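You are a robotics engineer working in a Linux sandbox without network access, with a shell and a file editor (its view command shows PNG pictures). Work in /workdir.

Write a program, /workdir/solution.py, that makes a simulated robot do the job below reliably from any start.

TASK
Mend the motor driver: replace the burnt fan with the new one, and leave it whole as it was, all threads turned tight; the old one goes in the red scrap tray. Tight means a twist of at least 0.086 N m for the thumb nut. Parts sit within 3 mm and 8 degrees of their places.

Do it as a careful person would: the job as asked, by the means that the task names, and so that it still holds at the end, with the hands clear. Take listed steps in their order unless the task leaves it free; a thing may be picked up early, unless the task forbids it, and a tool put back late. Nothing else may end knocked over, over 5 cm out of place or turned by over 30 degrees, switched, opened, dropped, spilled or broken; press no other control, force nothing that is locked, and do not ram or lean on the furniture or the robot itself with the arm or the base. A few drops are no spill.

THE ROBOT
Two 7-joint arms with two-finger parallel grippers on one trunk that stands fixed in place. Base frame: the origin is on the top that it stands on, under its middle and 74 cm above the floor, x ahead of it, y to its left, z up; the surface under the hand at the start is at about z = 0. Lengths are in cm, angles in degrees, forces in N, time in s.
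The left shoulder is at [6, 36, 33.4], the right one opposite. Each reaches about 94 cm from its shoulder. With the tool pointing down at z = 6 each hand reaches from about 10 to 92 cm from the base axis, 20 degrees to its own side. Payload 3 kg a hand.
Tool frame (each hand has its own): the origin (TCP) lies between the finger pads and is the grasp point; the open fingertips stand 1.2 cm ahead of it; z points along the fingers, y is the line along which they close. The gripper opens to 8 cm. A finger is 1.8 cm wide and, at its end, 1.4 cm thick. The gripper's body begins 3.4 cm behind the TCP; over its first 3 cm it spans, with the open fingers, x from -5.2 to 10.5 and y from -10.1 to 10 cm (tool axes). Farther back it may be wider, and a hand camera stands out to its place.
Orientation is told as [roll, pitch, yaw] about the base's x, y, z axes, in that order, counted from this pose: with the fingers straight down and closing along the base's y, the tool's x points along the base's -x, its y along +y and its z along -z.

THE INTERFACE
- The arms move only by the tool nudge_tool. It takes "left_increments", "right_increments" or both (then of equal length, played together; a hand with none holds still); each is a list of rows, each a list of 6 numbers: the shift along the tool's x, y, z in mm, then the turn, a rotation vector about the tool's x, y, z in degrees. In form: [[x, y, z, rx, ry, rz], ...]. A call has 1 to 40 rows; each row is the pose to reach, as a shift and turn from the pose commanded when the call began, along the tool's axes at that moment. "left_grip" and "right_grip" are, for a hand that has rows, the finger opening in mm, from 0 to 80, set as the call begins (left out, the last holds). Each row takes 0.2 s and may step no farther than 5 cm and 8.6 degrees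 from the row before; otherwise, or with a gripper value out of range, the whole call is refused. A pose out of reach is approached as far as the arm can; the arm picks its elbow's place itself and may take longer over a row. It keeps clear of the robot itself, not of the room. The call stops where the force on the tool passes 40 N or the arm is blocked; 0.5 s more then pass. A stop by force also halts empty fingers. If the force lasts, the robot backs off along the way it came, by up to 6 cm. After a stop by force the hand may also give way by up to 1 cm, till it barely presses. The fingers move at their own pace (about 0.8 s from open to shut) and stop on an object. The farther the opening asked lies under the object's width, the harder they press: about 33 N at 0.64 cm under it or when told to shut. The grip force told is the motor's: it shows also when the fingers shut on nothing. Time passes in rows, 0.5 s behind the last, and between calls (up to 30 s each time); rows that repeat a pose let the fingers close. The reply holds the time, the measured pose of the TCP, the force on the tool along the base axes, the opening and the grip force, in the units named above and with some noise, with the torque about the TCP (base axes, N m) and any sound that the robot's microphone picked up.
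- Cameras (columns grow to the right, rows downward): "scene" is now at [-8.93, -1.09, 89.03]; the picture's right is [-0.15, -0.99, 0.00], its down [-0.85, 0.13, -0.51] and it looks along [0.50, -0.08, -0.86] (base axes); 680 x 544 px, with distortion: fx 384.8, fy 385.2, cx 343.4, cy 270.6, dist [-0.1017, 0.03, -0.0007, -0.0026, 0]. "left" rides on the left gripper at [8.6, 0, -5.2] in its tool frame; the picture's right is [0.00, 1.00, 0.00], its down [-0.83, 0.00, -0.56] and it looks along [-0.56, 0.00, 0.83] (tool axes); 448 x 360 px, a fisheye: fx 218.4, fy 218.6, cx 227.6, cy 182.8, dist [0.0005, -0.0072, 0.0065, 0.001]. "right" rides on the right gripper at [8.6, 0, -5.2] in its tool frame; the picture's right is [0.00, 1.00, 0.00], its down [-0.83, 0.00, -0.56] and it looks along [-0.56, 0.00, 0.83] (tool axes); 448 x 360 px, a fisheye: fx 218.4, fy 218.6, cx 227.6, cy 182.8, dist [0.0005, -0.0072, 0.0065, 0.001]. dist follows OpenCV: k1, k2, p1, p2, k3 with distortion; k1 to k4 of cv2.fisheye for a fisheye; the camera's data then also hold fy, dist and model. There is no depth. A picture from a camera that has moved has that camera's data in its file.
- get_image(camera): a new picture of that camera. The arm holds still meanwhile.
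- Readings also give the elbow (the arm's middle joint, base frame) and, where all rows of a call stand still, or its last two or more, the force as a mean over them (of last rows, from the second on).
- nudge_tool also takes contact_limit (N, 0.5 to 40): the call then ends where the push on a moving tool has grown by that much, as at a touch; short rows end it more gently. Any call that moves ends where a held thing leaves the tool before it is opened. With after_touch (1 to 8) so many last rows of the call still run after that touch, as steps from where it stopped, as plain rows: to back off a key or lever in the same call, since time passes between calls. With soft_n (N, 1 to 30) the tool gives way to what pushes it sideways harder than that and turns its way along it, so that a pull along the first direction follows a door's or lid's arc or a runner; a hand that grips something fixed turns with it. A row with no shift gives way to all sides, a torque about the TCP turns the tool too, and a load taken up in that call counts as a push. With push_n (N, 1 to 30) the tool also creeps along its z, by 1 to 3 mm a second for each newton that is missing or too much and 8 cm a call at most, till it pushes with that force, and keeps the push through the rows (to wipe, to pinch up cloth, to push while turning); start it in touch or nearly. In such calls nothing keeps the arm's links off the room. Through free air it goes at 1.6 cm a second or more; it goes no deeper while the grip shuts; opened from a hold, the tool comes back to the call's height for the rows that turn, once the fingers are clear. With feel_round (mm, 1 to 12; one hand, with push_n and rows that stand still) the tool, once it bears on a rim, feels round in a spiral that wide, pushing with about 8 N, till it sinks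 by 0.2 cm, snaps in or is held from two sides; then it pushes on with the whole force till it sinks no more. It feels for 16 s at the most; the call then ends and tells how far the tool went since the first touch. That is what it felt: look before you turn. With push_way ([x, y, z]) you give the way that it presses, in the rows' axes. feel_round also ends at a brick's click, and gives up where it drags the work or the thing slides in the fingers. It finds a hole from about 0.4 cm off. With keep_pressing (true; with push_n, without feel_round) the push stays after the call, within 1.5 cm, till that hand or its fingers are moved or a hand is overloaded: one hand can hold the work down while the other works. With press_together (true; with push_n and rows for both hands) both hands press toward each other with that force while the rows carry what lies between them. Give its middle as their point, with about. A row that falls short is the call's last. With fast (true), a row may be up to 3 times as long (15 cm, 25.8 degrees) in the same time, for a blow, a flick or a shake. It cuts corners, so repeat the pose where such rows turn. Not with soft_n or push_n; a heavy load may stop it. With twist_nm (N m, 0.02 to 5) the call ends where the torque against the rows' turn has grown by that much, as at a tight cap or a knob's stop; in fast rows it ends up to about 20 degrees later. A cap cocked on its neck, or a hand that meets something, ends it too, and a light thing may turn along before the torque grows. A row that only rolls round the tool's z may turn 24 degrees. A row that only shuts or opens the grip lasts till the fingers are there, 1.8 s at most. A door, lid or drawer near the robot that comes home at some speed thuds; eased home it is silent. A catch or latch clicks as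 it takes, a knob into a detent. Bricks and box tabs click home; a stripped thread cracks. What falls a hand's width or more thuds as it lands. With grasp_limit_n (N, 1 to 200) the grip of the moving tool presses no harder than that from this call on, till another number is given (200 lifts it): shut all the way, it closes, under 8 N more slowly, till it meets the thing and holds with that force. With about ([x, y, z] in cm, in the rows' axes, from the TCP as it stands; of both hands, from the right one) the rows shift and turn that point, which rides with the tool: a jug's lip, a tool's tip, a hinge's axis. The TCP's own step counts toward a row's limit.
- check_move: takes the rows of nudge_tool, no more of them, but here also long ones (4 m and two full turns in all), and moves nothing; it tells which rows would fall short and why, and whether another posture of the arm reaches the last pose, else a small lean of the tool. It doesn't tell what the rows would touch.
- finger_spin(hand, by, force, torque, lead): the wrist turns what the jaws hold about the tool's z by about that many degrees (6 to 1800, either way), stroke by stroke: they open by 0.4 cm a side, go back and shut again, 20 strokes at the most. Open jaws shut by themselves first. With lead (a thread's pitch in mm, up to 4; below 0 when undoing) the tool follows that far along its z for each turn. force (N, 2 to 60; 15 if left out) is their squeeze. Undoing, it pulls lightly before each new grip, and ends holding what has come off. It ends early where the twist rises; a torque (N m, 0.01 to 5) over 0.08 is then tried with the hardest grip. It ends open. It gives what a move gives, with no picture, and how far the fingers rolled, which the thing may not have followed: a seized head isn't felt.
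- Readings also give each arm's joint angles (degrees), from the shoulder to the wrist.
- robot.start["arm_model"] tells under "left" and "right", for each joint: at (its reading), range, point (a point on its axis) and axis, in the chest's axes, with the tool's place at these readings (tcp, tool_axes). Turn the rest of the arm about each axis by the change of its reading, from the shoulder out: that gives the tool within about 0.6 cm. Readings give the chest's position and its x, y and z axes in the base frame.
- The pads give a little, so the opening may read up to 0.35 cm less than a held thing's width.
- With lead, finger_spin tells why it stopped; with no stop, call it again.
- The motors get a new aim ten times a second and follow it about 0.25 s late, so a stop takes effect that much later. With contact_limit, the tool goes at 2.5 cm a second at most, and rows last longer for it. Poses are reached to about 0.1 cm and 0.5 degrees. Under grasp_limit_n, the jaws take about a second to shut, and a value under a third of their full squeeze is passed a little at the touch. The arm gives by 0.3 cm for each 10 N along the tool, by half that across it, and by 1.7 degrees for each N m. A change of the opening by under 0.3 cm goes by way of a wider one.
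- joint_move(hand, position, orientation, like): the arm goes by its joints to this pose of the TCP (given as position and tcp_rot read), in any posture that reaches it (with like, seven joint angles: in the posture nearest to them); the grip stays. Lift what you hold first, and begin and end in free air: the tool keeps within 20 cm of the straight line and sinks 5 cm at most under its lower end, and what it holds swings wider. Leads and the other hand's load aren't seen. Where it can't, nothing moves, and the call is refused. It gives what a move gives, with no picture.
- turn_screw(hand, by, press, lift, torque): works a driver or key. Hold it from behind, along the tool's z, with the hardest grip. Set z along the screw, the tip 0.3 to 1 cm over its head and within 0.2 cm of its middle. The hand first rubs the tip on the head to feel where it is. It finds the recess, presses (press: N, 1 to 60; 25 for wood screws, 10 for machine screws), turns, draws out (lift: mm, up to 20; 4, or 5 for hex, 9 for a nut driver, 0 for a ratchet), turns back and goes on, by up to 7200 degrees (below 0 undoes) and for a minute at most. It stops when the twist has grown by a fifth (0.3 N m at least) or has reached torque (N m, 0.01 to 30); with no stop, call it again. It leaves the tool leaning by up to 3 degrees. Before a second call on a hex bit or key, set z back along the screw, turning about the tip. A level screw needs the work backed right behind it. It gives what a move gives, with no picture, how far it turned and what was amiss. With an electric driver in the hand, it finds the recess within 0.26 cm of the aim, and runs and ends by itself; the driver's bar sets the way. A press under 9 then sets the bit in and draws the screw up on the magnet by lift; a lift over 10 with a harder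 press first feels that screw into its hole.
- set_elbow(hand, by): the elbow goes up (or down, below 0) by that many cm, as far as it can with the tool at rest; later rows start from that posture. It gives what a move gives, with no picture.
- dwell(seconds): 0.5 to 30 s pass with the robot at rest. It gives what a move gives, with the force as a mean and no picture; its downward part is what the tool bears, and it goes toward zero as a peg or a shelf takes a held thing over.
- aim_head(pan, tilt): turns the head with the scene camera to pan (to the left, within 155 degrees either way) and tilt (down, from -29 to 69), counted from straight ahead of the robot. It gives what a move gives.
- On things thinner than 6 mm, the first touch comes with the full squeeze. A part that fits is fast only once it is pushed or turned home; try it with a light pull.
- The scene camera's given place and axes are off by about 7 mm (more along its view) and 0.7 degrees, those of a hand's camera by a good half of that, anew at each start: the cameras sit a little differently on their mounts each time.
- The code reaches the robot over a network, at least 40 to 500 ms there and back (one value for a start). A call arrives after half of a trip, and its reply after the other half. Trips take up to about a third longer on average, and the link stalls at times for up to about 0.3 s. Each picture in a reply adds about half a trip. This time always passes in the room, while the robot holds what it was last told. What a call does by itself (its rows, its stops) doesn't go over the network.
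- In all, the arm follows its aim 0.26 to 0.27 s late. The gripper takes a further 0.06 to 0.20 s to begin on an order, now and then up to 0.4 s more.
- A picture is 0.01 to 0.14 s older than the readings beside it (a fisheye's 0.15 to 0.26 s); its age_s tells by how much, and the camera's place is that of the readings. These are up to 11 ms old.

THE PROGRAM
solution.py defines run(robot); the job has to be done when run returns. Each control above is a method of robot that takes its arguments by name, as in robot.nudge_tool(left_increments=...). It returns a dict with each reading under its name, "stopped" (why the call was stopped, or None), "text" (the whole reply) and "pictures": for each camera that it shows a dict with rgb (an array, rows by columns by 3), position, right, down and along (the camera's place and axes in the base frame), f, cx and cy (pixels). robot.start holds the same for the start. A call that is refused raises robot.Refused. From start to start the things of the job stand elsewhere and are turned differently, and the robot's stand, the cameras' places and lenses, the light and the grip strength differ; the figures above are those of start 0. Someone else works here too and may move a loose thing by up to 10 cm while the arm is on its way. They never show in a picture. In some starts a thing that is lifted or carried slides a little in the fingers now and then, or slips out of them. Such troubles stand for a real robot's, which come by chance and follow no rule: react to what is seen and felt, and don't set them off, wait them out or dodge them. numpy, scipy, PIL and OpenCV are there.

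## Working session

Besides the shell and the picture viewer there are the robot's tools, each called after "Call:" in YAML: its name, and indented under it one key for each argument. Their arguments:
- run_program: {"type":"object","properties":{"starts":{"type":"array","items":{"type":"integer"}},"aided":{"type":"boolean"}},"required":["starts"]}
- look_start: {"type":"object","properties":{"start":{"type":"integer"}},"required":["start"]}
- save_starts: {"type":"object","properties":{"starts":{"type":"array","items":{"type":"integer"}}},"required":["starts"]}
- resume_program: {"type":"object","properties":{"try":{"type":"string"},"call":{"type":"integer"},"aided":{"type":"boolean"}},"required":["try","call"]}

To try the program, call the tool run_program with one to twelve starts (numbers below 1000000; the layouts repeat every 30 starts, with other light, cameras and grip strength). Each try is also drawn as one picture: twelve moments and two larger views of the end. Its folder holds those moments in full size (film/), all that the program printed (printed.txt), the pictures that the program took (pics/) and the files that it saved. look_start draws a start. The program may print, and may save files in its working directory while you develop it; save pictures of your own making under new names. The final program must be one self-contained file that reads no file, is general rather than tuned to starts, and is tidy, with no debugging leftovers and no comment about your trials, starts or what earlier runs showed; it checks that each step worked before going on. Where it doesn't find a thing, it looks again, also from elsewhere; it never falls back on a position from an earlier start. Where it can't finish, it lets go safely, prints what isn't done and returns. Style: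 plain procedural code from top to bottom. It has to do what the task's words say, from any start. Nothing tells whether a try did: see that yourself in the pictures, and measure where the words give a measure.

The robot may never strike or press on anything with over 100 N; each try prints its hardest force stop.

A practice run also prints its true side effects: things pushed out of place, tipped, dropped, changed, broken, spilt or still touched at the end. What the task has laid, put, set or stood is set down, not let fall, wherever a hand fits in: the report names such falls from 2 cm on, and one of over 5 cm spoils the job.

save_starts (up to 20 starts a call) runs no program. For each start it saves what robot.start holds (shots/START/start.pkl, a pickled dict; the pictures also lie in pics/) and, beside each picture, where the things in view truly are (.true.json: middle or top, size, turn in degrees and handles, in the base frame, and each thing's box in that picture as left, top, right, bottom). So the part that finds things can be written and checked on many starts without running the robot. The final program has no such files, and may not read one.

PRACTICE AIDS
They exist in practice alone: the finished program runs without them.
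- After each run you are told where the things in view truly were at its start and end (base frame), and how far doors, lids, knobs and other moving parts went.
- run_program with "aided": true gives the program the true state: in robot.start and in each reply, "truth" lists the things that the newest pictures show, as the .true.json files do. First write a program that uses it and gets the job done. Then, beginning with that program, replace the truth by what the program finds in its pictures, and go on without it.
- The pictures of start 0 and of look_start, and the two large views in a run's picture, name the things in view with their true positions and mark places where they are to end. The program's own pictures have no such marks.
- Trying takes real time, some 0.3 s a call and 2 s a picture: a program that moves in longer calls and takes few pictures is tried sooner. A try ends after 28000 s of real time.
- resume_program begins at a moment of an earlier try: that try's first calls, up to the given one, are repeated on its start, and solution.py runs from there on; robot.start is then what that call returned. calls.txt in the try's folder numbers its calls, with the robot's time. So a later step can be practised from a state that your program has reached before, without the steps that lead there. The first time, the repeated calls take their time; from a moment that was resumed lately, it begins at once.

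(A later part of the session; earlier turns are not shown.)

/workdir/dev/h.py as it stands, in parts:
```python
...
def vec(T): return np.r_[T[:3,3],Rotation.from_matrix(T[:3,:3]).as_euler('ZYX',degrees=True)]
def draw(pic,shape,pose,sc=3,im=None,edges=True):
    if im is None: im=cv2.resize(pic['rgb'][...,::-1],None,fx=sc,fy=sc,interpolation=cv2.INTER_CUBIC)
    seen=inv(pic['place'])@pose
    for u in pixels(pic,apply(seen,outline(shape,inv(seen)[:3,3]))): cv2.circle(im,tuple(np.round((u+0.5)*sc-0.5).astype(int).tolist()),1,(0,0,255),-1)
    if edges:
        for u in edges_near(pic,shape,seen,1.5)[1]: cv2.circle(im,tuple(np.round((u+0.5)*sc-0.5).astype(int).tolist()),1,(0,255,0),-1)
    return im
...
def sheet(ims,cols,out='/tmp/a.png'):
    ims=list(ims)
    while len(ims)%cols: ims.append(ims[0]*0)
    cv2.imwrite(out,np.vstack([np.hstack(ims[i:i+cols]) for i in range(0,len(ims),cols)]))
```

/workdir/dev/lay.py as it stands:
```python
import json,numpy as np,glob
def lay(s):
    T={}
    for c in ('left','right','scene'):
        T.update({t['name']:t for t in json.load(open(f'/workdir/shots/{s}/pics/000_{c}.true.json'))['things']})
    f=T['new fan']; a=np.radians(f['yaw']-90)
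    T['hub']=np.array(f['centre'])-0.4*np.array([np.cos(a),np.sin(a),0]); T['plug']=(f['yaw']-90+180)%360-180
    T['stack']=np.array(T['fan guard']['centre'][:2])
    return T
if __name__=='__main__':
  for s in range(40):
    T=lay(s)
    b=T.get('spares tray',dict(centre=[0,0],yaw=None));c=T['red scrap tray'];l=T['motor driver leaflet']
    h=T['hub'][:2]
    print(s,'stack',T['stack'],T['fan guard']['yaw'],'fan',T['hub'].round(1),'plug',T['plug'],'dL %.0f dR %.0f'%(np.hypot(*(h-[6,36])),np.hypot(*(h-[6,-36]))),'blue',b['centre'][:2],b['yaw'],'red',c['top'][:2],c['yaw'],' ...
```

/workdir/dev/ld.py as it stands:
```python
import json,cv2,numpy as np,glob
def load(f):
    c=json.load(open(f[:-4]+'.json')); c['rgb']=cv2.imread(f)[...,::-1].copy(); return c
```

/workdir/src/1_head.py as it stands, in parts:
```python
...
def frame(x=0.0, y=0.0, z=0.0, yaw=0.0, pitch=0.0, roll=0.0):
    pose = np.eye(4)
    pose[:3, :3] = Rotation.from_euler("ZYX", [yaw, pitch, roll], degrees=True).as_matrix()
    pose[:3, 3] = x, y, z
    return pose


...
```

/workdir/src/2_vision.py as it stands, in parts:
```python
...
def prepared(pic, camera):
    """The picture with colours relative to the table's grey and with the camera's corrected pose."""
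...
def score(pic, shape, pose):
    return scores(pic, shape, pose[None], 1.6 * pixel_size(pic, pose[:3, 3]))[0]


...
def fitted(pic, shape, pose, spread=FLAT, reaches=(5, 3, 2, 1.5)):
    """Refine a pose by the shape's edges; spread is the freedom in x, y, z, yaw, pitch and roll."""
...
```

```bash
cd /workdir && sed -n '/^def onto/,/^def run/p' runs/010_start0/solution.py; sed -n '/^def run/,$p' runs/010_start0/solution.py | tail -n +25;  sed -n '/^def run/,$p' runs/011_start0/solution.py; tail -22 runs/010_start0/printed.txt | cut -c1-300; cat runs/011_start0/printed.txt | cut -c1-260 | head -50
```

```text
def onto(robot,h,c,z_touch,z_end,yaw,name):
    exact(robot,h,[c[0],c[1],z_touch+0.3],ori(yaw),n=2); brief(robot,h,name)
    for k in range(6):
        r=move(robot,h,[c[0],c[1],z_touch-0.6],step=0.15,contact_limit=5)
        if not r['stopped']: break
        up(robot,h,z_touch+0.3)
    for k in range(3):
        r=move(robot,h,[c[0],c[1],z_end-0.3],step=0.3,contact_limit=10)
        if pose(h)[0][2]<z_end+0.1: break
    brief(robot,h,name)
    grip(robot,h,62); up(robot,h,12); brief(robot,h,name)
def run(robot):
    brief(robot,h,'thumb nut')
    for i in range(5):
        r=note(robot.finger_spin(hand=h,by=1800,lead=0.7,force=20,torque=0.12)); show(h,r,'spin'); sync(h)
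        brief(robot,h,'thumb nut')
        if r['stopped'] or 'stopped' in r['text']: break
    up(robot,h,13); brief(robot,h,'thumb nut')
def run(robot):
    note(robot.start)
    h='left'; sync(h)
    brief(robot,h,'thumb nut')
    for i in range(5):
        r=note(robot.finger_spin(hand=h,by=1800,lead=0.7,force=20,torque=0.12)); show(h,r,'spin'); sync(h)
        brief(robot,h,'thumb nut')
        if r['stopped'] or 'stopped' in r['text']: break
    grip(robot,h,0)
    for i in range(14): roll(robot,h,-3,hold=6)
    brief(robot,h,'thumb nut')
    for i in range(30):
        r=roll(robot,h,4,hold=4)
        if 'crack' in r['text']: break
    brief(robot,h,'thumb nut')
    grip(robot,h,32); sync(h)
    up(robot,h,16)
    p0=pose(h)[0]
    for i in range(6):
        move(robot,h,p0); move(robot,h,p0,push_n=4,hold=2)
move->[32.1 13.8 12. ] t 606.1 [32.15, 13.83, 11.93] [0.1, 0.4, 0.0] F [0.2, -0.7, 0.1] T [0.0, -0.01, -0.01] gap 1.93 32.9 
move->[25.  -1.7 11.4] t 610.8 [25.06, -1.72, 11.4] [0.0, -0.2, 0.0] F [-0.3, -0.6, -1.3] T [-0.01, -0.02, 0.0] gap 1.93 33.0 
    [('thumb nut', [34.4, 21.8, 0.9], 78.0, 47), ('thumb nut', [25.0, -1.7, 10.6], -94.0, 1), ('motor driver', [26.0, -1.2, 4.8], -90.0, 0)]
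move->[25.  -1.7 11.4] t 611.8 [25.05, -1.73, 11.4] [0.0, -0.2, 0.0] F [-0.7, 0.0, -0.4] T [0.02, -0.02, 0.0] gap 1.93 32.4 
move->[25.  -1.7 10.3] t 614.1 [25.05, -1.67, 10.67] [0.1, -0.1, 0.0] F [-1.5, 1.8, 0.7] T [0.03, 0.05, 0.0] gap 1.93 33.6 stopped in row 9 (left hand): the force on the tool changed by as much as was asked; the commanded pose now lies on the row's line, as far along as the tool got
move->[25.1 -1.7 11.4] t 615.1 [25.03, -1.78, 11.5] [0.0, -0.2, 0.0] F [0.2, -0.6, 0.1] T [0.0, 0.0, -0.02] gap 1.94 32.8 
move->[25.1 -1.7 10.3] t 616.6 [25.1, -1.8, 11.08] [0.0, -0.2, 0.0] F [0.0, -0.4, 0.5] T [0.0, 0.02, 0.0] gap 1.94 32.6 stopped in row 5 (left hand): the force on the tool changed by as much as was asked; the commanded pose now lies on the row's line, as far along as the tool got
move->[25.2 -1.7 11.4] t 618.5 [25.19, -1.65, 11.39] [0.0, -0.2, 0.0] F [0.0, -0.6, 0.2] T [-0.01, -0.04, 0.01] gap 1.94 32.7 
move->[25.2 -1.7 10.3] t 620.1 [25.29, -1.73, 11.08] [0.0, -0.2, 0.0] F [0.2, 0.6, 0.9] T [-0.01, 0.04, -0.04] gap 1.94 32.9 stopped in row 5 (left hand): the force on the tool changed by as much as was asked; the commanded pose now lies on the row's line, as far along as the tool got
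move->[25.3 -1.7 11.4] t 622.0 [25.31, -1.62, 11.4] [0.0, -0.2, 0.0] F [0.1, -0.4, -0.4] T [0.03, 0.01, -0.03] gap 1.94 33.0 
move->[25.3 -1.7 10.3] t 623.5 [25.31, -1.68, 11.07] [0.0, -0.1, 0.0] F [0.8, -0.3, -0.1] T [-0.01, 0.01, 0.01] gap 1.94 33.1 stopped in row 5 (left hand): the force on the tool changed by as much as was asked; the commanded pose now lies on the row's line, as far along as the tool got
move->[24.9 -1.7 11.4] t 625.5 [24.82, -1.68, 11.38] [0.0, -0.2, 0.0] F [0.7, -0.8, -0.1] T [0.02, 0.04, 0.04] gap 1.94 33.5 
move->[24.9 -1.7 10.3] t 627.2 [24.84, -1.71, 11.03] [0.0, -0.1, 0.0] F [-0.6, 0.7, 0.7] T [0.02, 0.05, 0.01] gap 1.94 32.9 stopped in row 6 (left hand): the force on the tool changed by as much as was asked; the commanded pose now lies on the row's line, as far along as the tool got
move->[24.8 -1.7 11.4] t 629.1 [24.77, -1.69, 11.39] [0.0, -0.2, 0.0] F [-0.2, 0.0, -1.3] T [0.02, 0.0, 0.01] gap 1.94 32.6 
move->[24.8 -1.7 10.3] t 631.2 [24.73, -1.69, 10.72] [0.0, -0.1, 0.0] F [-1.2, 0.0, 0.1] T [0.01, 0.03, -0.03] gap 1.93 33.3 stopped in row 8 (left hand): the force on the tool changed by as much as was asked; the commanded pose now lies on the row's line, as far along as the tool got
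move->[25.  -1.7 11.4] t 633.1 [25.23, -1.82, 11.46] [0.0, -0.2, 0.0] F [0.1, 0.4, 0.3] T [-0.02, -0.01, 0.0] gap 1.89 33.0 
move->[25.  -1.7 10.3] t 634.6 [25.23, -1.68, 11.11] [0.1, -0.1, 0.0] F [0.2, 0.1, 0.1] T [0.01, -0.03, 0.02] gap 1.89 33.2 stopped in row 5 (left hand): the force on the tool changed by as much as was asked; the commanded pose now lies on the row's line, as far along as the tool got
    [('thumb nut', [34.4, 21.8, 0.9], 78.0, 47), ('thumb nut', [25.1, -1.7, 10.3], -101.0, 3), ('motor driver', [25.5, -1.1, 4.8], -91.0, 0)]
spin t 655.6 [25.07, -1.71, 10.84] [-0.2, -0.3, -60.5] F [0.1, 0.0, 0.0] T [0.01, 0.01, -0.02] gap 0.0 25.5 fingers rolled: 240.0 / strokes: 2 / stopped: the grip shut on nothing
    [('thumb nut', [34.4, 21.8, 0.9], 78.0, 47), ('thumb nut', [26.4, -3.4, 9.3], 34.0, 36), ('motor driver', [25.5, -1.1, 4.8], -91.0, 0)]
move->[25.07 -1.71 13.  ] t 656.7 [25.13, -1.79, 13.1] [-0.2, -0.3, -60.5] F [-0.3, 0.0, -0.4] T [-0.01, -0.01, 0.0] gap 0.0 25.9 
    [('thumb nut', [34.4, 21.8, 0.9], 78.0, 47), ('thumb nut', [26.4, -3.4, 9.3], 34.0, 36), ('motor driver', [25.5, -1.1, 4.8], -91.0, 0)]
    [('motor driver', [26.0, -1.2, 4.8], -90.0, 0)]
spin t 614.7 [24.96, -1.73, 12.22] [0.7, -0.1, 0.4] F [0.3, -0.3, 0.1] T [0.03, -0.01, -0.01] gap 0.02 22.3 fingers rolled: 0.0 / strokes: 0 / stopped: the jaws are shut, and hold nothing
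    [('motor driver', [26.0, -1.2, 4.8], -90.0, 0)]
grip 0 t 615.8 [24.96, -1.73, 12.22] [0.7, -0.1, 0.4] F [0.2, -0.5, -0.1] T [-0.02, -0.01, -0.01] gap 0.02 22.5 
roll -3 t 617.7 [24.95, -1.72, 12.21] [0.7, 0.0, 3.5] F [0.2, -0.3, -0.7] T [-0.02, 0.02, 0.02] gap 0.02 23.1 
roll -3 t 619.7 [24.95, -1.71, 12.2] [0.7, 0.0, 6.5] F [0.4, -0.6, -0.3] T [-0.02, 0.0, 0.07] gap 0.02 23.0 
roll -3 t 621.6 [24.96, -1.7, 12.19] [0.6, -0.3, 9.5] F [0.4, -1.0, -0.2] T [0.01, -0.01, 0.04] gap 0.02 22.4 
roll -3 t 623.6 [24.97, -1.7, 12.18] [0.6, -0.3, 12.5] F [-0.2, 0.1, -0.1] T [-0.02, 0.01, 0.0] gap 0.02 23.1 
roll -3 t 625.6 [25.02, -1.72, 12.19] [0.6, -0.3, 15.7] F [-1.1, -0.9, -0.3] T [-0.04, 0.02, -0.03] gap 0.02 23.0 
roll -3 t 627.6 [24.98, -1.7, 12.11] [0.6, -0.3, 18.6] F [-0.5, -0.1, 0.2] T [0.01, -0.02, 0.0] gap 0.02 22.3 
roll -3 t 629.5 [24.98, -1.7, 12.1] [0.6, -0.3, 21.4] F [-0.3, 1.1, 1.1] T [0.02, -0.02, 0.01] gap 0.02 22.7 
roll -3 t 631.5 [24.99, -1.69, 12.16] [0.6, -0.3, 24.4] F [0.9, -1.1, 0.5] T [0.01, -0.03, -0.01] gap 0.02 22.6 
roll -3 t 633.5 [24.99, -1.69, 12.15] [0.6, -0.3, 27.2] F [0.0, -0.5, -0.4] T [0.01, -0.02, 0.01] gap 0.02 22.6 
roll -3 t 635.4 [24.99, -1.69, 12.14] [0.6, -0.3, 30.3] F [-0.3, 0.9, -0.5] T [-0.02, -0.03, 0.01] gap 0.02 23.6 
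roll -3 t 637.4 [24.91, -1.69, 12.15] [0.4, -0.5, 33.5] F [0.0, 0.1, 0.5] T [-0.01, 0.03, -0.02] gap 0.02 23.2 
roll -3 t 639.4 [24.91, -1.78, 12.15] [0.4, -0.5, 36.5] F [0.1, 0.0, -0.1] T [-0.03, -0.01, -0.04] gap 0.02 22.7 
roll -3 t 641.4 [24.96, -1.69, 12.11] [0.4, -0.5, 39.6] F [0.0, -0.1, 0.3] T [-0.02, 0.02, -0.03] gap 0.02 22.3 
roll -3 t 643.3 [24.92, -1.76, 12.2] [0.4, -0.5, 42.5] F [0.0, -0.4, -0.3] T [-0.01, 0.05, 0.0] gap 0.02 22.4 
    [('motor driver', [26.0, -1.2, 4.8], -90.0, 0)]
roll 4 t 645.0 [25.0, -1.77, 12.22] [0.4, -0.5, 38.7] F [-0.9, 0.0, 0.2] T [0.0, 0.01, 0.02] gap 0.02 22.5 
roll 4 t 646.5 [25.0, -1.78, 12.22] [0.4, -0.5, 34.7] F [0.1, -0.6, 0.3] T [-0.03, -0.01, 0.02] gap 0.02 22.4 
roll 4 t 648.1 [25.02, -1.72, 12.21] [0.4, -0.5, 30.7] F [-0.1, 0.3, -0.1] T [0.01, -0.01, -0.02] gap 0.02 22.5 
roll 4 t 649.7 [25.0, -1.73, 12.15] [0.3, -0.5, 26.4] F [-0.8, 0.2, -0.1] T [-0.03, -0.02, 0.0] gap 0.02 22.3 
roll 4 t 651.2 [25.01, -1.73, 12.15] [0.3, -0.5, 22.6] F [-0.6, 0.0, 0.1] T [0.01, 0.03, -0.01] gap 0.02 22.7 
roll 4 t 652.8 [25.02, -1.73, 12.25] [0.6, -0.1, 18.5] F [-0.1, 0.0, 0.4] T [-0.03, 0.01, -0.02] gap 0.02 22.6 
roll 4 t 654.4 [25.01, -1.74, 12.25] [0.6, -0.1, 14.5] F [0.0, 0.3, 0.1] T [0.0, 0.02, -0.01] gap 0.02 22.6 
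roll 4 t 656.0 [25.02, -1.75, 12.25] [0.6, -0.1, 10.7] F [-0.8, 0.0, 0.8] T [0.02, 0.03, -0.01] gap 0.02 23.2 
roll 4 t 657.5 [25.01, -1.76, 12.25] [0.5, -0.1, 6.6] F [-0.2, 0.6, -0.2] T [-0.01, 0.01, 0.0] gap 0.02 23.0 
roll 4 t 659.1 [25.0, -1.77, 12.25] [0.5, -0.2, 2.6] F [0.1, -0.3, 0.8] T [0.0, 0.01, -0.02] gap 0.02 22.6 
roll 4 t 660.7 [25.02, -1.71, 12.14] [0.5, -0.2, -1.4] F [-0.8, 0.0, 1.3] T [0.01, 0.02, 0.01] gap 0.02 22.9 
roll 4 t 662.2 [25.01, -1.71, 12.14] [0.6, -0.2, -5.4] F [0.0, 0.8, -0.8] T [0.02, -0.03, 0.05] gap 0.02 22.4 
roll 4 t 663.8 [25.01, -1.72, 12.14] [0.6, -0.2, -9.4] F [-0.3, 0.1, 0.1] T [0.01, 0.01, 0.04] gap 0.02 22.3 
roll 4 t 665.4 [25.01, -1.72, 12.14] [0.6, -0.2, -13.6] F [0.3, 0.1, 0.1] T [0.01, -0.04, -0.01] gap 0.02 23.0 
roll 4 t 667.0 [24.95, -1.8, 12.15] [0.6, -0.2, -17.4] F [0.4, -0.9, -0.5] T [-0.02, 0.02, -0.02] gap 0.02 22.8 
roll 4 t 668.5 [24.96, -1.7, 12.15] [0.5, 0.3, -21.4] F [0.9, -0.8, -0.3] T [-0.02, -0.03, -0.04] gap 0.02 22.0 
roll 4 t 670.1 [24.95, -1.75, 12.14] [0.5, 0.3, -25.6] F [0.0, 0.0, -0.2] T [0.02, 0.02, -0.02] gap 0.02 22.1 
roll 4 t 671.7 [24.97, -1.75, 12.14] [0.5, 0.2, -29.5] F [1.1, 0.8, -1.2] T [0.0, 0.0, 0.02] gap 0.02 22.7 
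roll 4 t 673.2 [24.97, -1.76, 12.14] [0.5, 0.2, -33.5] F [-0.3, -0.5, 0.3] T [0.02, 0.03, 0.02] gap 0.02 22.6 
roll 4 t 674.8 [24.96, -1.78, 12.14] [0.5, 0.2, -37.4] F [-0.3, -0.6, 0.5] T [0.01, 0.0, 0.01] gap 0.02 22.8 
roll 4 t 676.4 [24.97, -1.77, 12.13] [0.5, 0.2, -41.5] F [0.1, 0.2, -0.3] T [0.0, 0.0, -0.03] gap 0.02 22.7 
roll 4 t 678.0 [24.97, -1.77, 12.13] [0.5, 0.2, -45.4] F [-0.2, 0.4, -0.6] T [0.03, 0.01, 0.0] gap 0.02 22.5 
roll 4 t 679.5 [25.0, -1.72, 12.13] [0.5, 0.3, -49.4] F [0.0, -0.7, 0.0] T [0.02, 0.01, 0.02] gap 0.02 22.5 
roll 4 t 681.1 [24.99, -1.75, 12.12] [0.4, 0.3, -53.4] F [-0.8, -0.4, 0.1] T [-0.03, -0.02, 0.04] gap 0.02 21.9 
roll 4 t 682.7 [24.99, -1.76, 12.11] [0.5, 0.3, -57.3] F [0.0, -0.5, 0.0] T [-0.01, -0.01, 0.01] gap 0.02 23.1 
roll 4 t 684.2 [25.03, -1.8, 12.11] [0.5, 0.3, -61.5] F [0.3, -0.1, -0.3] T [-0.02, -0.01, 0.02] gap 0.02 23.3 
roll 4 t 685.8 [24.96, -1.78, 12.15] [0.5, 0.3, -65.5] F [0.2, 0.1, -0.6] T [-0.02, 0.02, 0.02] gap 0.02 22.7 
roll 4 t 687.4 [24.98, -1.79, 12.16] [0.5, 0.3, -69.3] F [-0.3, 0.2, 0.1] T [-0.03, 0.01, 0.0] gap 0.02 22.3 
roll 4 t 689.0 [25.0, -1.74, 12.15] [0.2, 0.4, -73.7] F [0.7, 0.7, -0.6] T [0.0, 0.0, -0.02] gap 0.02 22.8 
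roll 4 t 690.5 [25.0, -1.74, 12.15] [0.3, 0.5, -77.3] F [-0.3, 0.4, -0.2] T [-0.02, -0.01, -0.02] gap 0.02 22.6 
    [('motor driver', [26.0, -1.2, 4.8], -90.0, 0)]
```

```bash
cd /workdir && for r in 012 013; do echo == $r; sed -n '/^def run/,$p' runs/${r}_start0/solution.py | cut -c1-200 | head -40;  grep -v -E "^   (pic|\[)" runs/${r}_start0/printed.txt | cut -c1-290 | grep -E "spin|touch|roll 4" | head -22; done
```

```text
== 012
def run(robot):
    note(robot.start)
    h='left'; sync(h)
    up(robot,h,14)
    move(robot,h,[21.6,12,14],ori(-39),grip=62)
    spot(robot,h,[21.6,12,1.7],ori(-39)); grip(robot,h,0)
    up(robot,h,13); turn(robot,h,-39,-180)
    c=np.array([27.05,-3.7])
    onto(robot,h,c+[0.15,0.1],11.4,6.8,-180,'new fan'); grip(robot,h,62); up(robot,h,12)
    turn(robot,h,-180,0)
    for name,xy,ze,o in (('dust filter',[40,44],8.4,[0,-0.2]),('fan guard',[40,33],9.3,[-0.2,0])):
        move(robot,h,[xy[0],xy[1],12],ori(0)); up(robot,h,6); brief(robot,h,name)
        t=true(name); yaw=t['yaw']+90
        spot(robot,h,[t['centre'][0],t['centre'][1],1.35],ori(yaw)); grip(robot,h,0)
        up(robot,h,12); move(robot,h,[c[0],c[1],12],ori(0))
        onto(robot,h,c+o,11.0,ze,0,name); grip(robot,h,62); up(robot,h,12)
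    move(robot,h,[32,14,12],ori(0),grip=34); up(robot,h,6); brief(robot,h,'thumb nut')
    t=true('thumb nut',np.array([32,14]))
    spot(robot,h,[t['centre'][0],t['centre'][1],1.45],ori(0)); grip(robot,h,0)
    up(robot,h,12); move(robot,h,[25.05,-1.7,12])
    g=true('fan guard')['centre']
    onto(robot,h,np.array(g[:2])+[-2+0.15,2],11.1,10.7,0,'thumb nut')
    for i in range(5):
        r=note(robot.finger_spin(hand=h,by=1800,lead=0.7,force=20,torque=0.12)); show(h,r,'spin'); sync(h)
        brief(robot,h,'thumb nut')
        if r['stopped'] or 'stopped' in r['text']: break
    grip(robot,h,0)
    if S['left_finger_gap']<1: return
    for i in range(10): roll(robot,h,-3,hold=8)
    brief(robot,h,'thumb nut')
    for i in range(30):
        r=roll(robot,h,4,hold=6)
        if 'crack' in r['text']: break
    brief(robot,h,'thumb nut')
move->[27.1  -3.95 11.2 ] t 588.7 [27.02, -3.69, 6.74] [-2.1, -1.7, -0.7] F [0.6, -0.1, 0.2] T [0.0, 0.05, -0.05] gap 4.88 33.0 the left tool went since the first touch: [-0.09, 0.26, -4.45] / stopped in row 3 (left hand): it sank and bears again, or is held from two sides; the commanded p
move->[26.81 -3.7  11.14] t 623.6 [27.05, -3.7, 7.54] [-1.2, -1.5, -0.9] F [0.5, 0.1, 0.6] T [0.04, 0.04, -0.03] gap 4.88 32.8 the left tool went since the first touch: [0.22, 0.0, -3.62] / stopped in row 3 (left hand): it sank and bears again, or is held from two sides; the commanded pose
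move->[25.06 -1.68 10.97] t 651.9 [25.06, -1.68, 10.97] [-0.3, 0.1, 0.2] F [0.0, -0.5, 0.6] T [0.02, -0.04, 0.02] gap 1.93 32.8 the left tool went since the first touch: [0.0, 0.0, 0.0] / stopped in row 3 (left hand): it sank and bears again, or is held from two sides; the commanded pose i
spin t 725.6 [25.05, -1.66, 10.6] [0.3, -0.3, 119.5] F [-0.4, -0.5, 0.4] T [0.0, 0.0, 0.0] gap 3.16 0.0 fingers rolled: 1140.0 / strokes: 7
spin t 785.5 [25.04, -1.68, 10.39] [-0.2, -0.4, 118.7] F [0.1, -0.1, -0.1] T [0.03, -0.01, 0.01] gap 3.14 0.1 fingers rolled: 900.0 / strokes: 6
spin t 808.4 [25.03, -1.66, 10.38] [-0.2, 0.5, -112.0] F [-0.3, 1.7, 0.1] T [-0.02, 0.0, 0.0] gap 3.14 0.0 fingers rolled: 110.0 / strokes: 3 / stopped: the twist at the wrist rose to the torque asked for
roll 4 t 836.2 [25.03, -1.66, 10.39] [-0.1, 0.3, -86.0] F [0.3, 0.6, 0.3] T [-0.03, -0.02, 0.02] gap 1.93 32.8 
roll 4 t 838.2 [25.04, -1.66, 10.39] [-0.2, 0.4, -89.8] F [-2.7, 0.2, -2.7] T [0.01, -0.01, -0.02] gap 1.93 33.2 
roll 4 t 840.1 [25.03, -1.66, 10.38] [-0.1, 0.3, -93.9] F [0.3, -0.2, -0.2] T [-0.01, -0.04, 0.01] gap 1.93 32.9 
roll 4 t 842.1 [25.03, -1.66, 10.38] [-0.1, 0.3, -97.9] F [0.8, -1.6, 0.2] T [-0.01, -0.01, 0.03] gap 1.93 32.4 
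roll 4 t 844.1 [25.03, -1.66, 10.38] [-0.1, 0.4, -101.6] F [0.6, -0.7, -0.6] T [-0.01, 0.0, 0.05] gap 1.93 33.1 
roll 4 t 846.1 [25.03, -1.66, 10.38] [-0.1, 0.4, -105.6] F [1.0, -0.9, -0.2] T [0.02, 0.03, 0.08] gap 1.93 32.8 
roll 4 t 848.0 [25.03, -1.66, 10.38] [-0.1, 0.4, -109.9] F [1.4, -1.9, -0.1] T [0.0, -0.01, 0.05] gap 1.93 33.0 
roll 4 t 850.0 [25.04, -1.64, 10.38] [-0.2, 0.4, -113.7] F [0.4, -1.0, -0.5] T [0.08, 0.02, 0.23] gap 1.93 33.2 
roll 4 t 852.0 [25.02, -1.7, 10.39] [-0.2, 0.5, -117.3] F [-0.5, 1.7, -1.1] T [0.03, -0.03, 0.26] gap 1.94 32.8 
roll 4 t 854.0 [24.99, -1.73, 10.4] [0.1, 0.5, -121.6] F [0.0, -1.8, -1.0] T [-0.05, -0.05, 0.12] gap 1.96 32.8 
roll 4 t 855.9 [25.03, -1.67, 10.4] [-0.3, 0.4, -125.8] F [0.8, -1.2, -0.6] T [0.05, 0.09, 0.1] gap 1.96 32.7 
roll 4 t 857.9 [25.04, -1.66, 10.41] [-0.3, 0.4, -130.0] F [0.5, -0.1, -0.1] T [-0.01, -0.01, 0.11] gap 1.96 32.7 
roll 4 t 859.9 [25.03, -1.67, 10.42] [-0.2, 0.5, -133.8] F [0.6, -0.3, 0.6] T [-0.03, 0.0, 0.04] gap 1.92 33.5 
roll 4 t 861.8 [25.04, -1.66, 10.44] [-0.5, 0.3, -137.9] F [0.5, -1.3, -0.4] T [0.04, 0.07, -0.02] gap 1.93 33.5 
roll 4 t 863.8 [25.07, -1.67, 10.43] [-0.4, 0.4, -141.6] F [0.1, -1.4, 0.9] T [0.0, -0.04, 0.18] gap 1.92 32.9 
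roll 4 t 866.5 [25.06, -1.68, 10.43] [-0.4, 0.4, -145.4] F [-0.8, 1.4, 4.9] T [0.02, -0.03, 0.16] gap 1.92 32.7 
== 013
def run(robot):
    note(robot.start)
    for h in ('left','right'):
        sync(h); up(robot,h,36)
    move(robot,'left',[40,50,36],ori(0)); move(robot,'right',[30,-5,30],ori(0)); up(robot,'right',16)
    r=chk(robot,'right',[([9,20.7,16],49),([9,20.7,1.8],49)]); print({k:v for k,v in r.items()})
    for xy,pl in (((9,20.7),-41),((12.2,22.9),103),((14.3,18.9),-84),((13.8,17.4),-179),((16,21.5),-22),((25.3,24.9),111),((31.8,29.3),107),((35,31.8),122),((41.1,35.8),-18),((8,10),0),((12,30),0),((2
        for k in range(2):
            yaw=(pl+180*k+59)%360-59
            if yaw>179: yaw-=0
            pts=[([30,-5,16],yaw/2),([xy[0],xy[1],16],yaw),([xy[0],xy[1],1.8],yaw)]
            print('R',xy,yaw,chk(robot,'right',pts)['text'].replace('\n',' / '))
    robot.get_image(camera='scene')
    up(robot,'right',30); move(robot,'right',[40,-50,36]); move(robot,'left',[30,5,30]); up(robot,'left',16)
    for xy in ((9,20.7),(16,21.5),(20,20),(22,22),(25,25),(28,28),(31,30),(34,36),(22,-30),(22,-13),(36,-36),(12,8),(12,-10),(15,12)):
        pts=[([xy[0],xy[1],16],-30),([xy[0],xy[1],1.8],-30)]
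        print('L',xy,chk(robot,'left',pts)['text'].replace('\n',' / '))
    robot.get_image(camera='scene')
```

```bash
cd /workdir && sed -n '/^def onto/,/^def run/p' runs/012_start0/solution.py; grep -n "" runs/012_start0/printed.txt | cut -c1-330 | grep -B14 -A3 "spin t 725"
```

```text
def onto(robot,h,c,z_touch,z_end,yaw,name):
    spot(robot,h,[c[0],c[1],z_touch+0.2],ori(yaw)); brief(robot,h,name)
    r=move(robot,h,CMD[h][0],push_n=5,hold=8)
    if pose(h)[0][2]>z_touch-0.3: move(robot,h,CMD[h][0],push_n=5,hold=2,feel_round=3)
    for k in range(3):
        if pose(h)[0][2]<z_end+0.1: break
        r=move(robot,h,CMD[h][0],push_n=8,hold=15)
    brief(robot,h,name)
def run(robot):
42:move->[31.88 14.18  6.  ] t 629.2 [32.06, 14.11, 6.04] [0.0, 0.1, 0.0] F [0.1, 0.0, 0.4] T [0.01, 0.02, 0.04] gap 3.36 0.0 
43:    [('thumb nut', [34.4, 21.8, 0.9], 78.0, 47), ('thumb nut', [32.1, 13.8, 0.7], -94.0, 0), ('motor driver', [26.0, -1.2, 4.8], -90.0, 0)]
44:spot 12 [[0.0, 0.0, 0.0], [-1.3, 1.1, -0.1], [-1.4, -0.1, 0.7], [-1.3, -0.1, 0.9], [-0.3, -0.5, 0.7], [-0.5, -0.1, 0.9], [-0.3, -0.3, 0.5], [-0.4, -0.3, 0.3], [-0.6, -0.4, 0.5], [-0.5, -0.4, 1.0], [-0.2, -0.5, 0.8], [-0.3, -0.4, 1.0]] [32.07, 13.76, 1.75] [0.4, 0.0, 0.0]
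45:grip 0 t 640.5 [32.07, 13.77, 1.75] [0.4, 0.0, 0.0] F [-0.3, 0.1, -0.4] T [0.01, 0.0, -0.03] gap 1.93 33.0 
46:move->[32.1 13.8 12. ] t 641.9 [32.2, 13.76, 11.91] [0.4, 0.0, 0.0] F [-0.4, -0.8, -0.5] T [0.01, 0.02, 0.03] gap 1.93 33.1 
47:move->[25.05 -1.7  12.  ] t 643.7 [25.15, -1.8, 11.89] [0.2, 0.1, 0.1] F [-0.1, 0.5, 0.1] T [0.01, 0.0, -0.03] gap 1.93 32.8 
48:spot 2 [[1.6, -1.2, 0.4], [0.1, 0.3, 0.5]] [25.16, -1.67, 11.55] [-0.3, 0.1, 0.1]
49:    [('thumb nut', [34.4, 21.8, 0.9], 78.0, 47), ('thumb nut', [25.2, -1.7, 10.5], -94.0, 1), ('motor driver', [26.0, -1.2, 4.8], -90.0, 0)]
50:move->[25.15 -1.7  11.5 ] t 647.9 [25.06, -1.68, 10.97] [-0.2, 0.2, 0.1] F [-4.5, 2.3, 4.9] T [0.06, 0.05, 0.05] gap 1.93 32.9 
51:move->[25.06 -1.68 10.97] t 651.9 [25.06, -1.68, 10.97] [-0.3, 0.1, 0.2] F [0.0, -0.5, 0.6] T [0.02, -0.04, 0.02] gap 1.93 32.8 the left tool went since the first touch: [0.0, 0.0, 0.0] / stopped in row 3 (left hand): it sank and bears again, or is held from two sides; the commanded pose is now the measured one
52:move->[25.06 -1.68 10.97] t 655.6 [25.06, -1.68, 10.97] [-0.2, 0.1, 0.2] F [-1.8, 1.4, 7.5] T [0.03, 0.05, 0.02] gap 1.93 32.8 
53:move->[25.06 -1.68 10.97] t 659.4 [25.06, -1.68, 10.97] [-0.2, 0.1, 0.2] F [-1.1, 1.4, 7.6] T [0.02, 0.03, 0.03] gap 1.93 33.1 
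54:move->[25.06 -1.68 10.97] t 663.1 [25.06, -1.68, 10.97] [-0.2, 0.1, 0.2] F [-2.7, 2.2, 7.4] T [0.01, -0.01, 0.02] gap 1.93 32.7 
55:    [('thumb nut', [34.4, 21.8, 0.9], 78.0, 47), ('thumb nut', [25.0, -1.7, 9.9], -95.0, 0), ('motor driver', [25.9, -1.2, 4.8], -90.0, 0)]
56:spin t 725.6 [25.05, -1.66, 10.6] [0.3, -0.3, 119.5] F [-0.4, -0.5, 0.4] T [0.0, 0.0, 0.0] gap 3.16 0.0 fingers rolled: 1140.0 / strokes: 7
57:    [('thumb nut', [34.4, 21.8, 0.9], 78.0, 47), ('thumb nut', [25.0, -1.7, 9.7], -159.0, 0), ('motor driver', [25.9, -1.2, 4.8], -90.0, 0)]
58:spin t 785.5 [25.04, -1.68, 10.39] [-0.2, -0.4, 118.7] F [0.1, -0.1, -0.1] T [0.03, -0.01, 0.01] gap 3.14 0.1 fingers rolled: 900.0 / strokes: 6
59:    [('thumb nut', [34.4, 21.8, 0.9], 78.0, 47), ('thumb nut', [25.0, -1.7, 9.5], 15.0, 0), ('motor driver', [25.9, -1.2, 4.8], -90.0, 0)]
```

```bash
cd /workdir && grep "roll -3" runs/012_start0/printed.txt | cut -c1-140; python3 - <<'E'
exec(open('dev/h.py').read())
# tray sizes from hand-camera views
cameras.update(pickle.load(open('dev/cam0.pkl','rb')))
ims=[]
for f,name,c,yaw in (('009/168','spares tray',(25.6,25.4),25),('004/031','spares tray',(25.6,25.4),25),('004/029','spares tray',(25.6,25.4),25),('008/150','scrap tray',(26.2,-28.9),6),('008/066','spares tray',(25.6,25.4),25),('008/092','spares tray',(25.6,25.4),25)):
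    p=prepared(load('runs/%s_start0/pics/%s_left.png'%tuple(f.split('/'))),'left'); S=SHAPES[name]
    T=frame(*c,0,yaw); print(score(p,S,T), vec(fitted(p,S,T)).round(2))
    ims.append(draw(p,S,T,1.5 and 2,None,True))
sheet([cv2.resize(i,None,fx=.7,fy=.7,interpolation=cv2.INTER_AREA) for i in ims],3)
print({k:v for k,v in lay(0).items() if 'tray' in k})
E
```

```text
roll -3 t 812.0 [25.03, -1.66, 10.38] [-0.3, 0.5, -109.1] F [-0.4, -0.7, -0.4] T [0.0, 0.07, -0.06] gap 1.93 32.9 
roll -3 t 814.3 [25.03, -1.66, 10.38] [-0.3, 0.4, -106.2] F [0.4, 0.3, -0.1] T [0.05, -0.02, -0.04] gap 1.93 32.8 
roll -3 t 816.7 [25.03, -1.66, 10.38] [-0.3, 0.4, -103.3] F [0.0, 0.8, 0.1] T [-0.01, 0.01, -0.03] gap 1.93 33.4 
roll -3 t 819.1 [25.03, -1.66, 10.38] [-0.3, 0.4, -99.9] F [-0.2, 0.2, 0.1] T [-0.02, 0.03, -0.08] gap 1.93 32.6 
roll -3 t 821.5 [25.03, -1.66, 10.38] [-0.1, 0.4, -97.0] F [-0.8, 0.2, 0.6] T [0.0, 0.0, -0.06] gap 1.93 33.1 
roll -3 t 823.8 [25.03, -1.66, 10.38] [-0.1, 0.4, -94.0] F [-0.3, -0.2, 0.1] T [-0.01, -0.01, -0.03] gap 1.93 33.4 
roll -3 t 826.3 [25.03, -1.66, 10.38] [-0.1, 0.3, -91.3] F [-0.3, 0.5, -0.2] T [0.0, 0.03, -0.03] gap 1.93 32.8 
roll -3 t 828.6 [25.03, -1.66, 10.38] [-0.1, 0.3, -88.2] F [0.1, 0.4, 0.6] T [0.0, 0.01, -0.01] gap 1.93 32.6 
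roll -3 t 831.0 [25.04, -1.66, 10.38] [-0.2, 0.4, -85.1] F [-2.6, 2.4, 0.8] T [0.0, 0.01, -0.03] gap 1.93 32.7 
roll -3 t 833.4 [25.03, -1.66, 10.39] [-0.2, 0.4, -82.1] F [-0.2, 0.4, 0.9] T [0.02, 0.04, 0.03] gap 1.93 33.0 
0.1667815594682618 [25.46 25.55 -0.   26.24  0.    0.  ]
0.3864064285206416 [25.05 25.22 -0.   25.97  0.   -0.  ]
0.3767484272756274 [25.31 25.51  0.   25.96  0.    0.  ]
0.6264925684247699 [ 26.2  -28.95  -0.     6.5   -0.     0.  ]
0.1588282184231849 [25.21 25.7  -0.   26.41  0.    0.  ]
0.05473931689584066 [25.26 25.35 -0.   24.51 -0.    0.  ]
{'red scrap tray': {'name': 'red scrap tray', 'top': [26.2, -28.9, 0.4], 'size': [13.4, 11.9], 'yaw': -84.0}, 'spares tray': {'name': 'spares tray', 'centre': [25.6, 25.4, 0.7], 'size': [12.5, 12.5, 1.4], 'yaw': -65.0, 'tilt': 0, 'foot_top_z': [0.0, 1.4], 'box': [180, 316, 247, 384]}, 'scrap tray': {'name': 'scrap tray', 'centre': [26.2, -28.9, 1.5], 'size': [14.0, 12.5, 3.0], 'yaw': -84.0, 'tilt': 0, 'foot_top_z': [0.0, 3.0], 'box': [398, 285, 468, 345]}}
```

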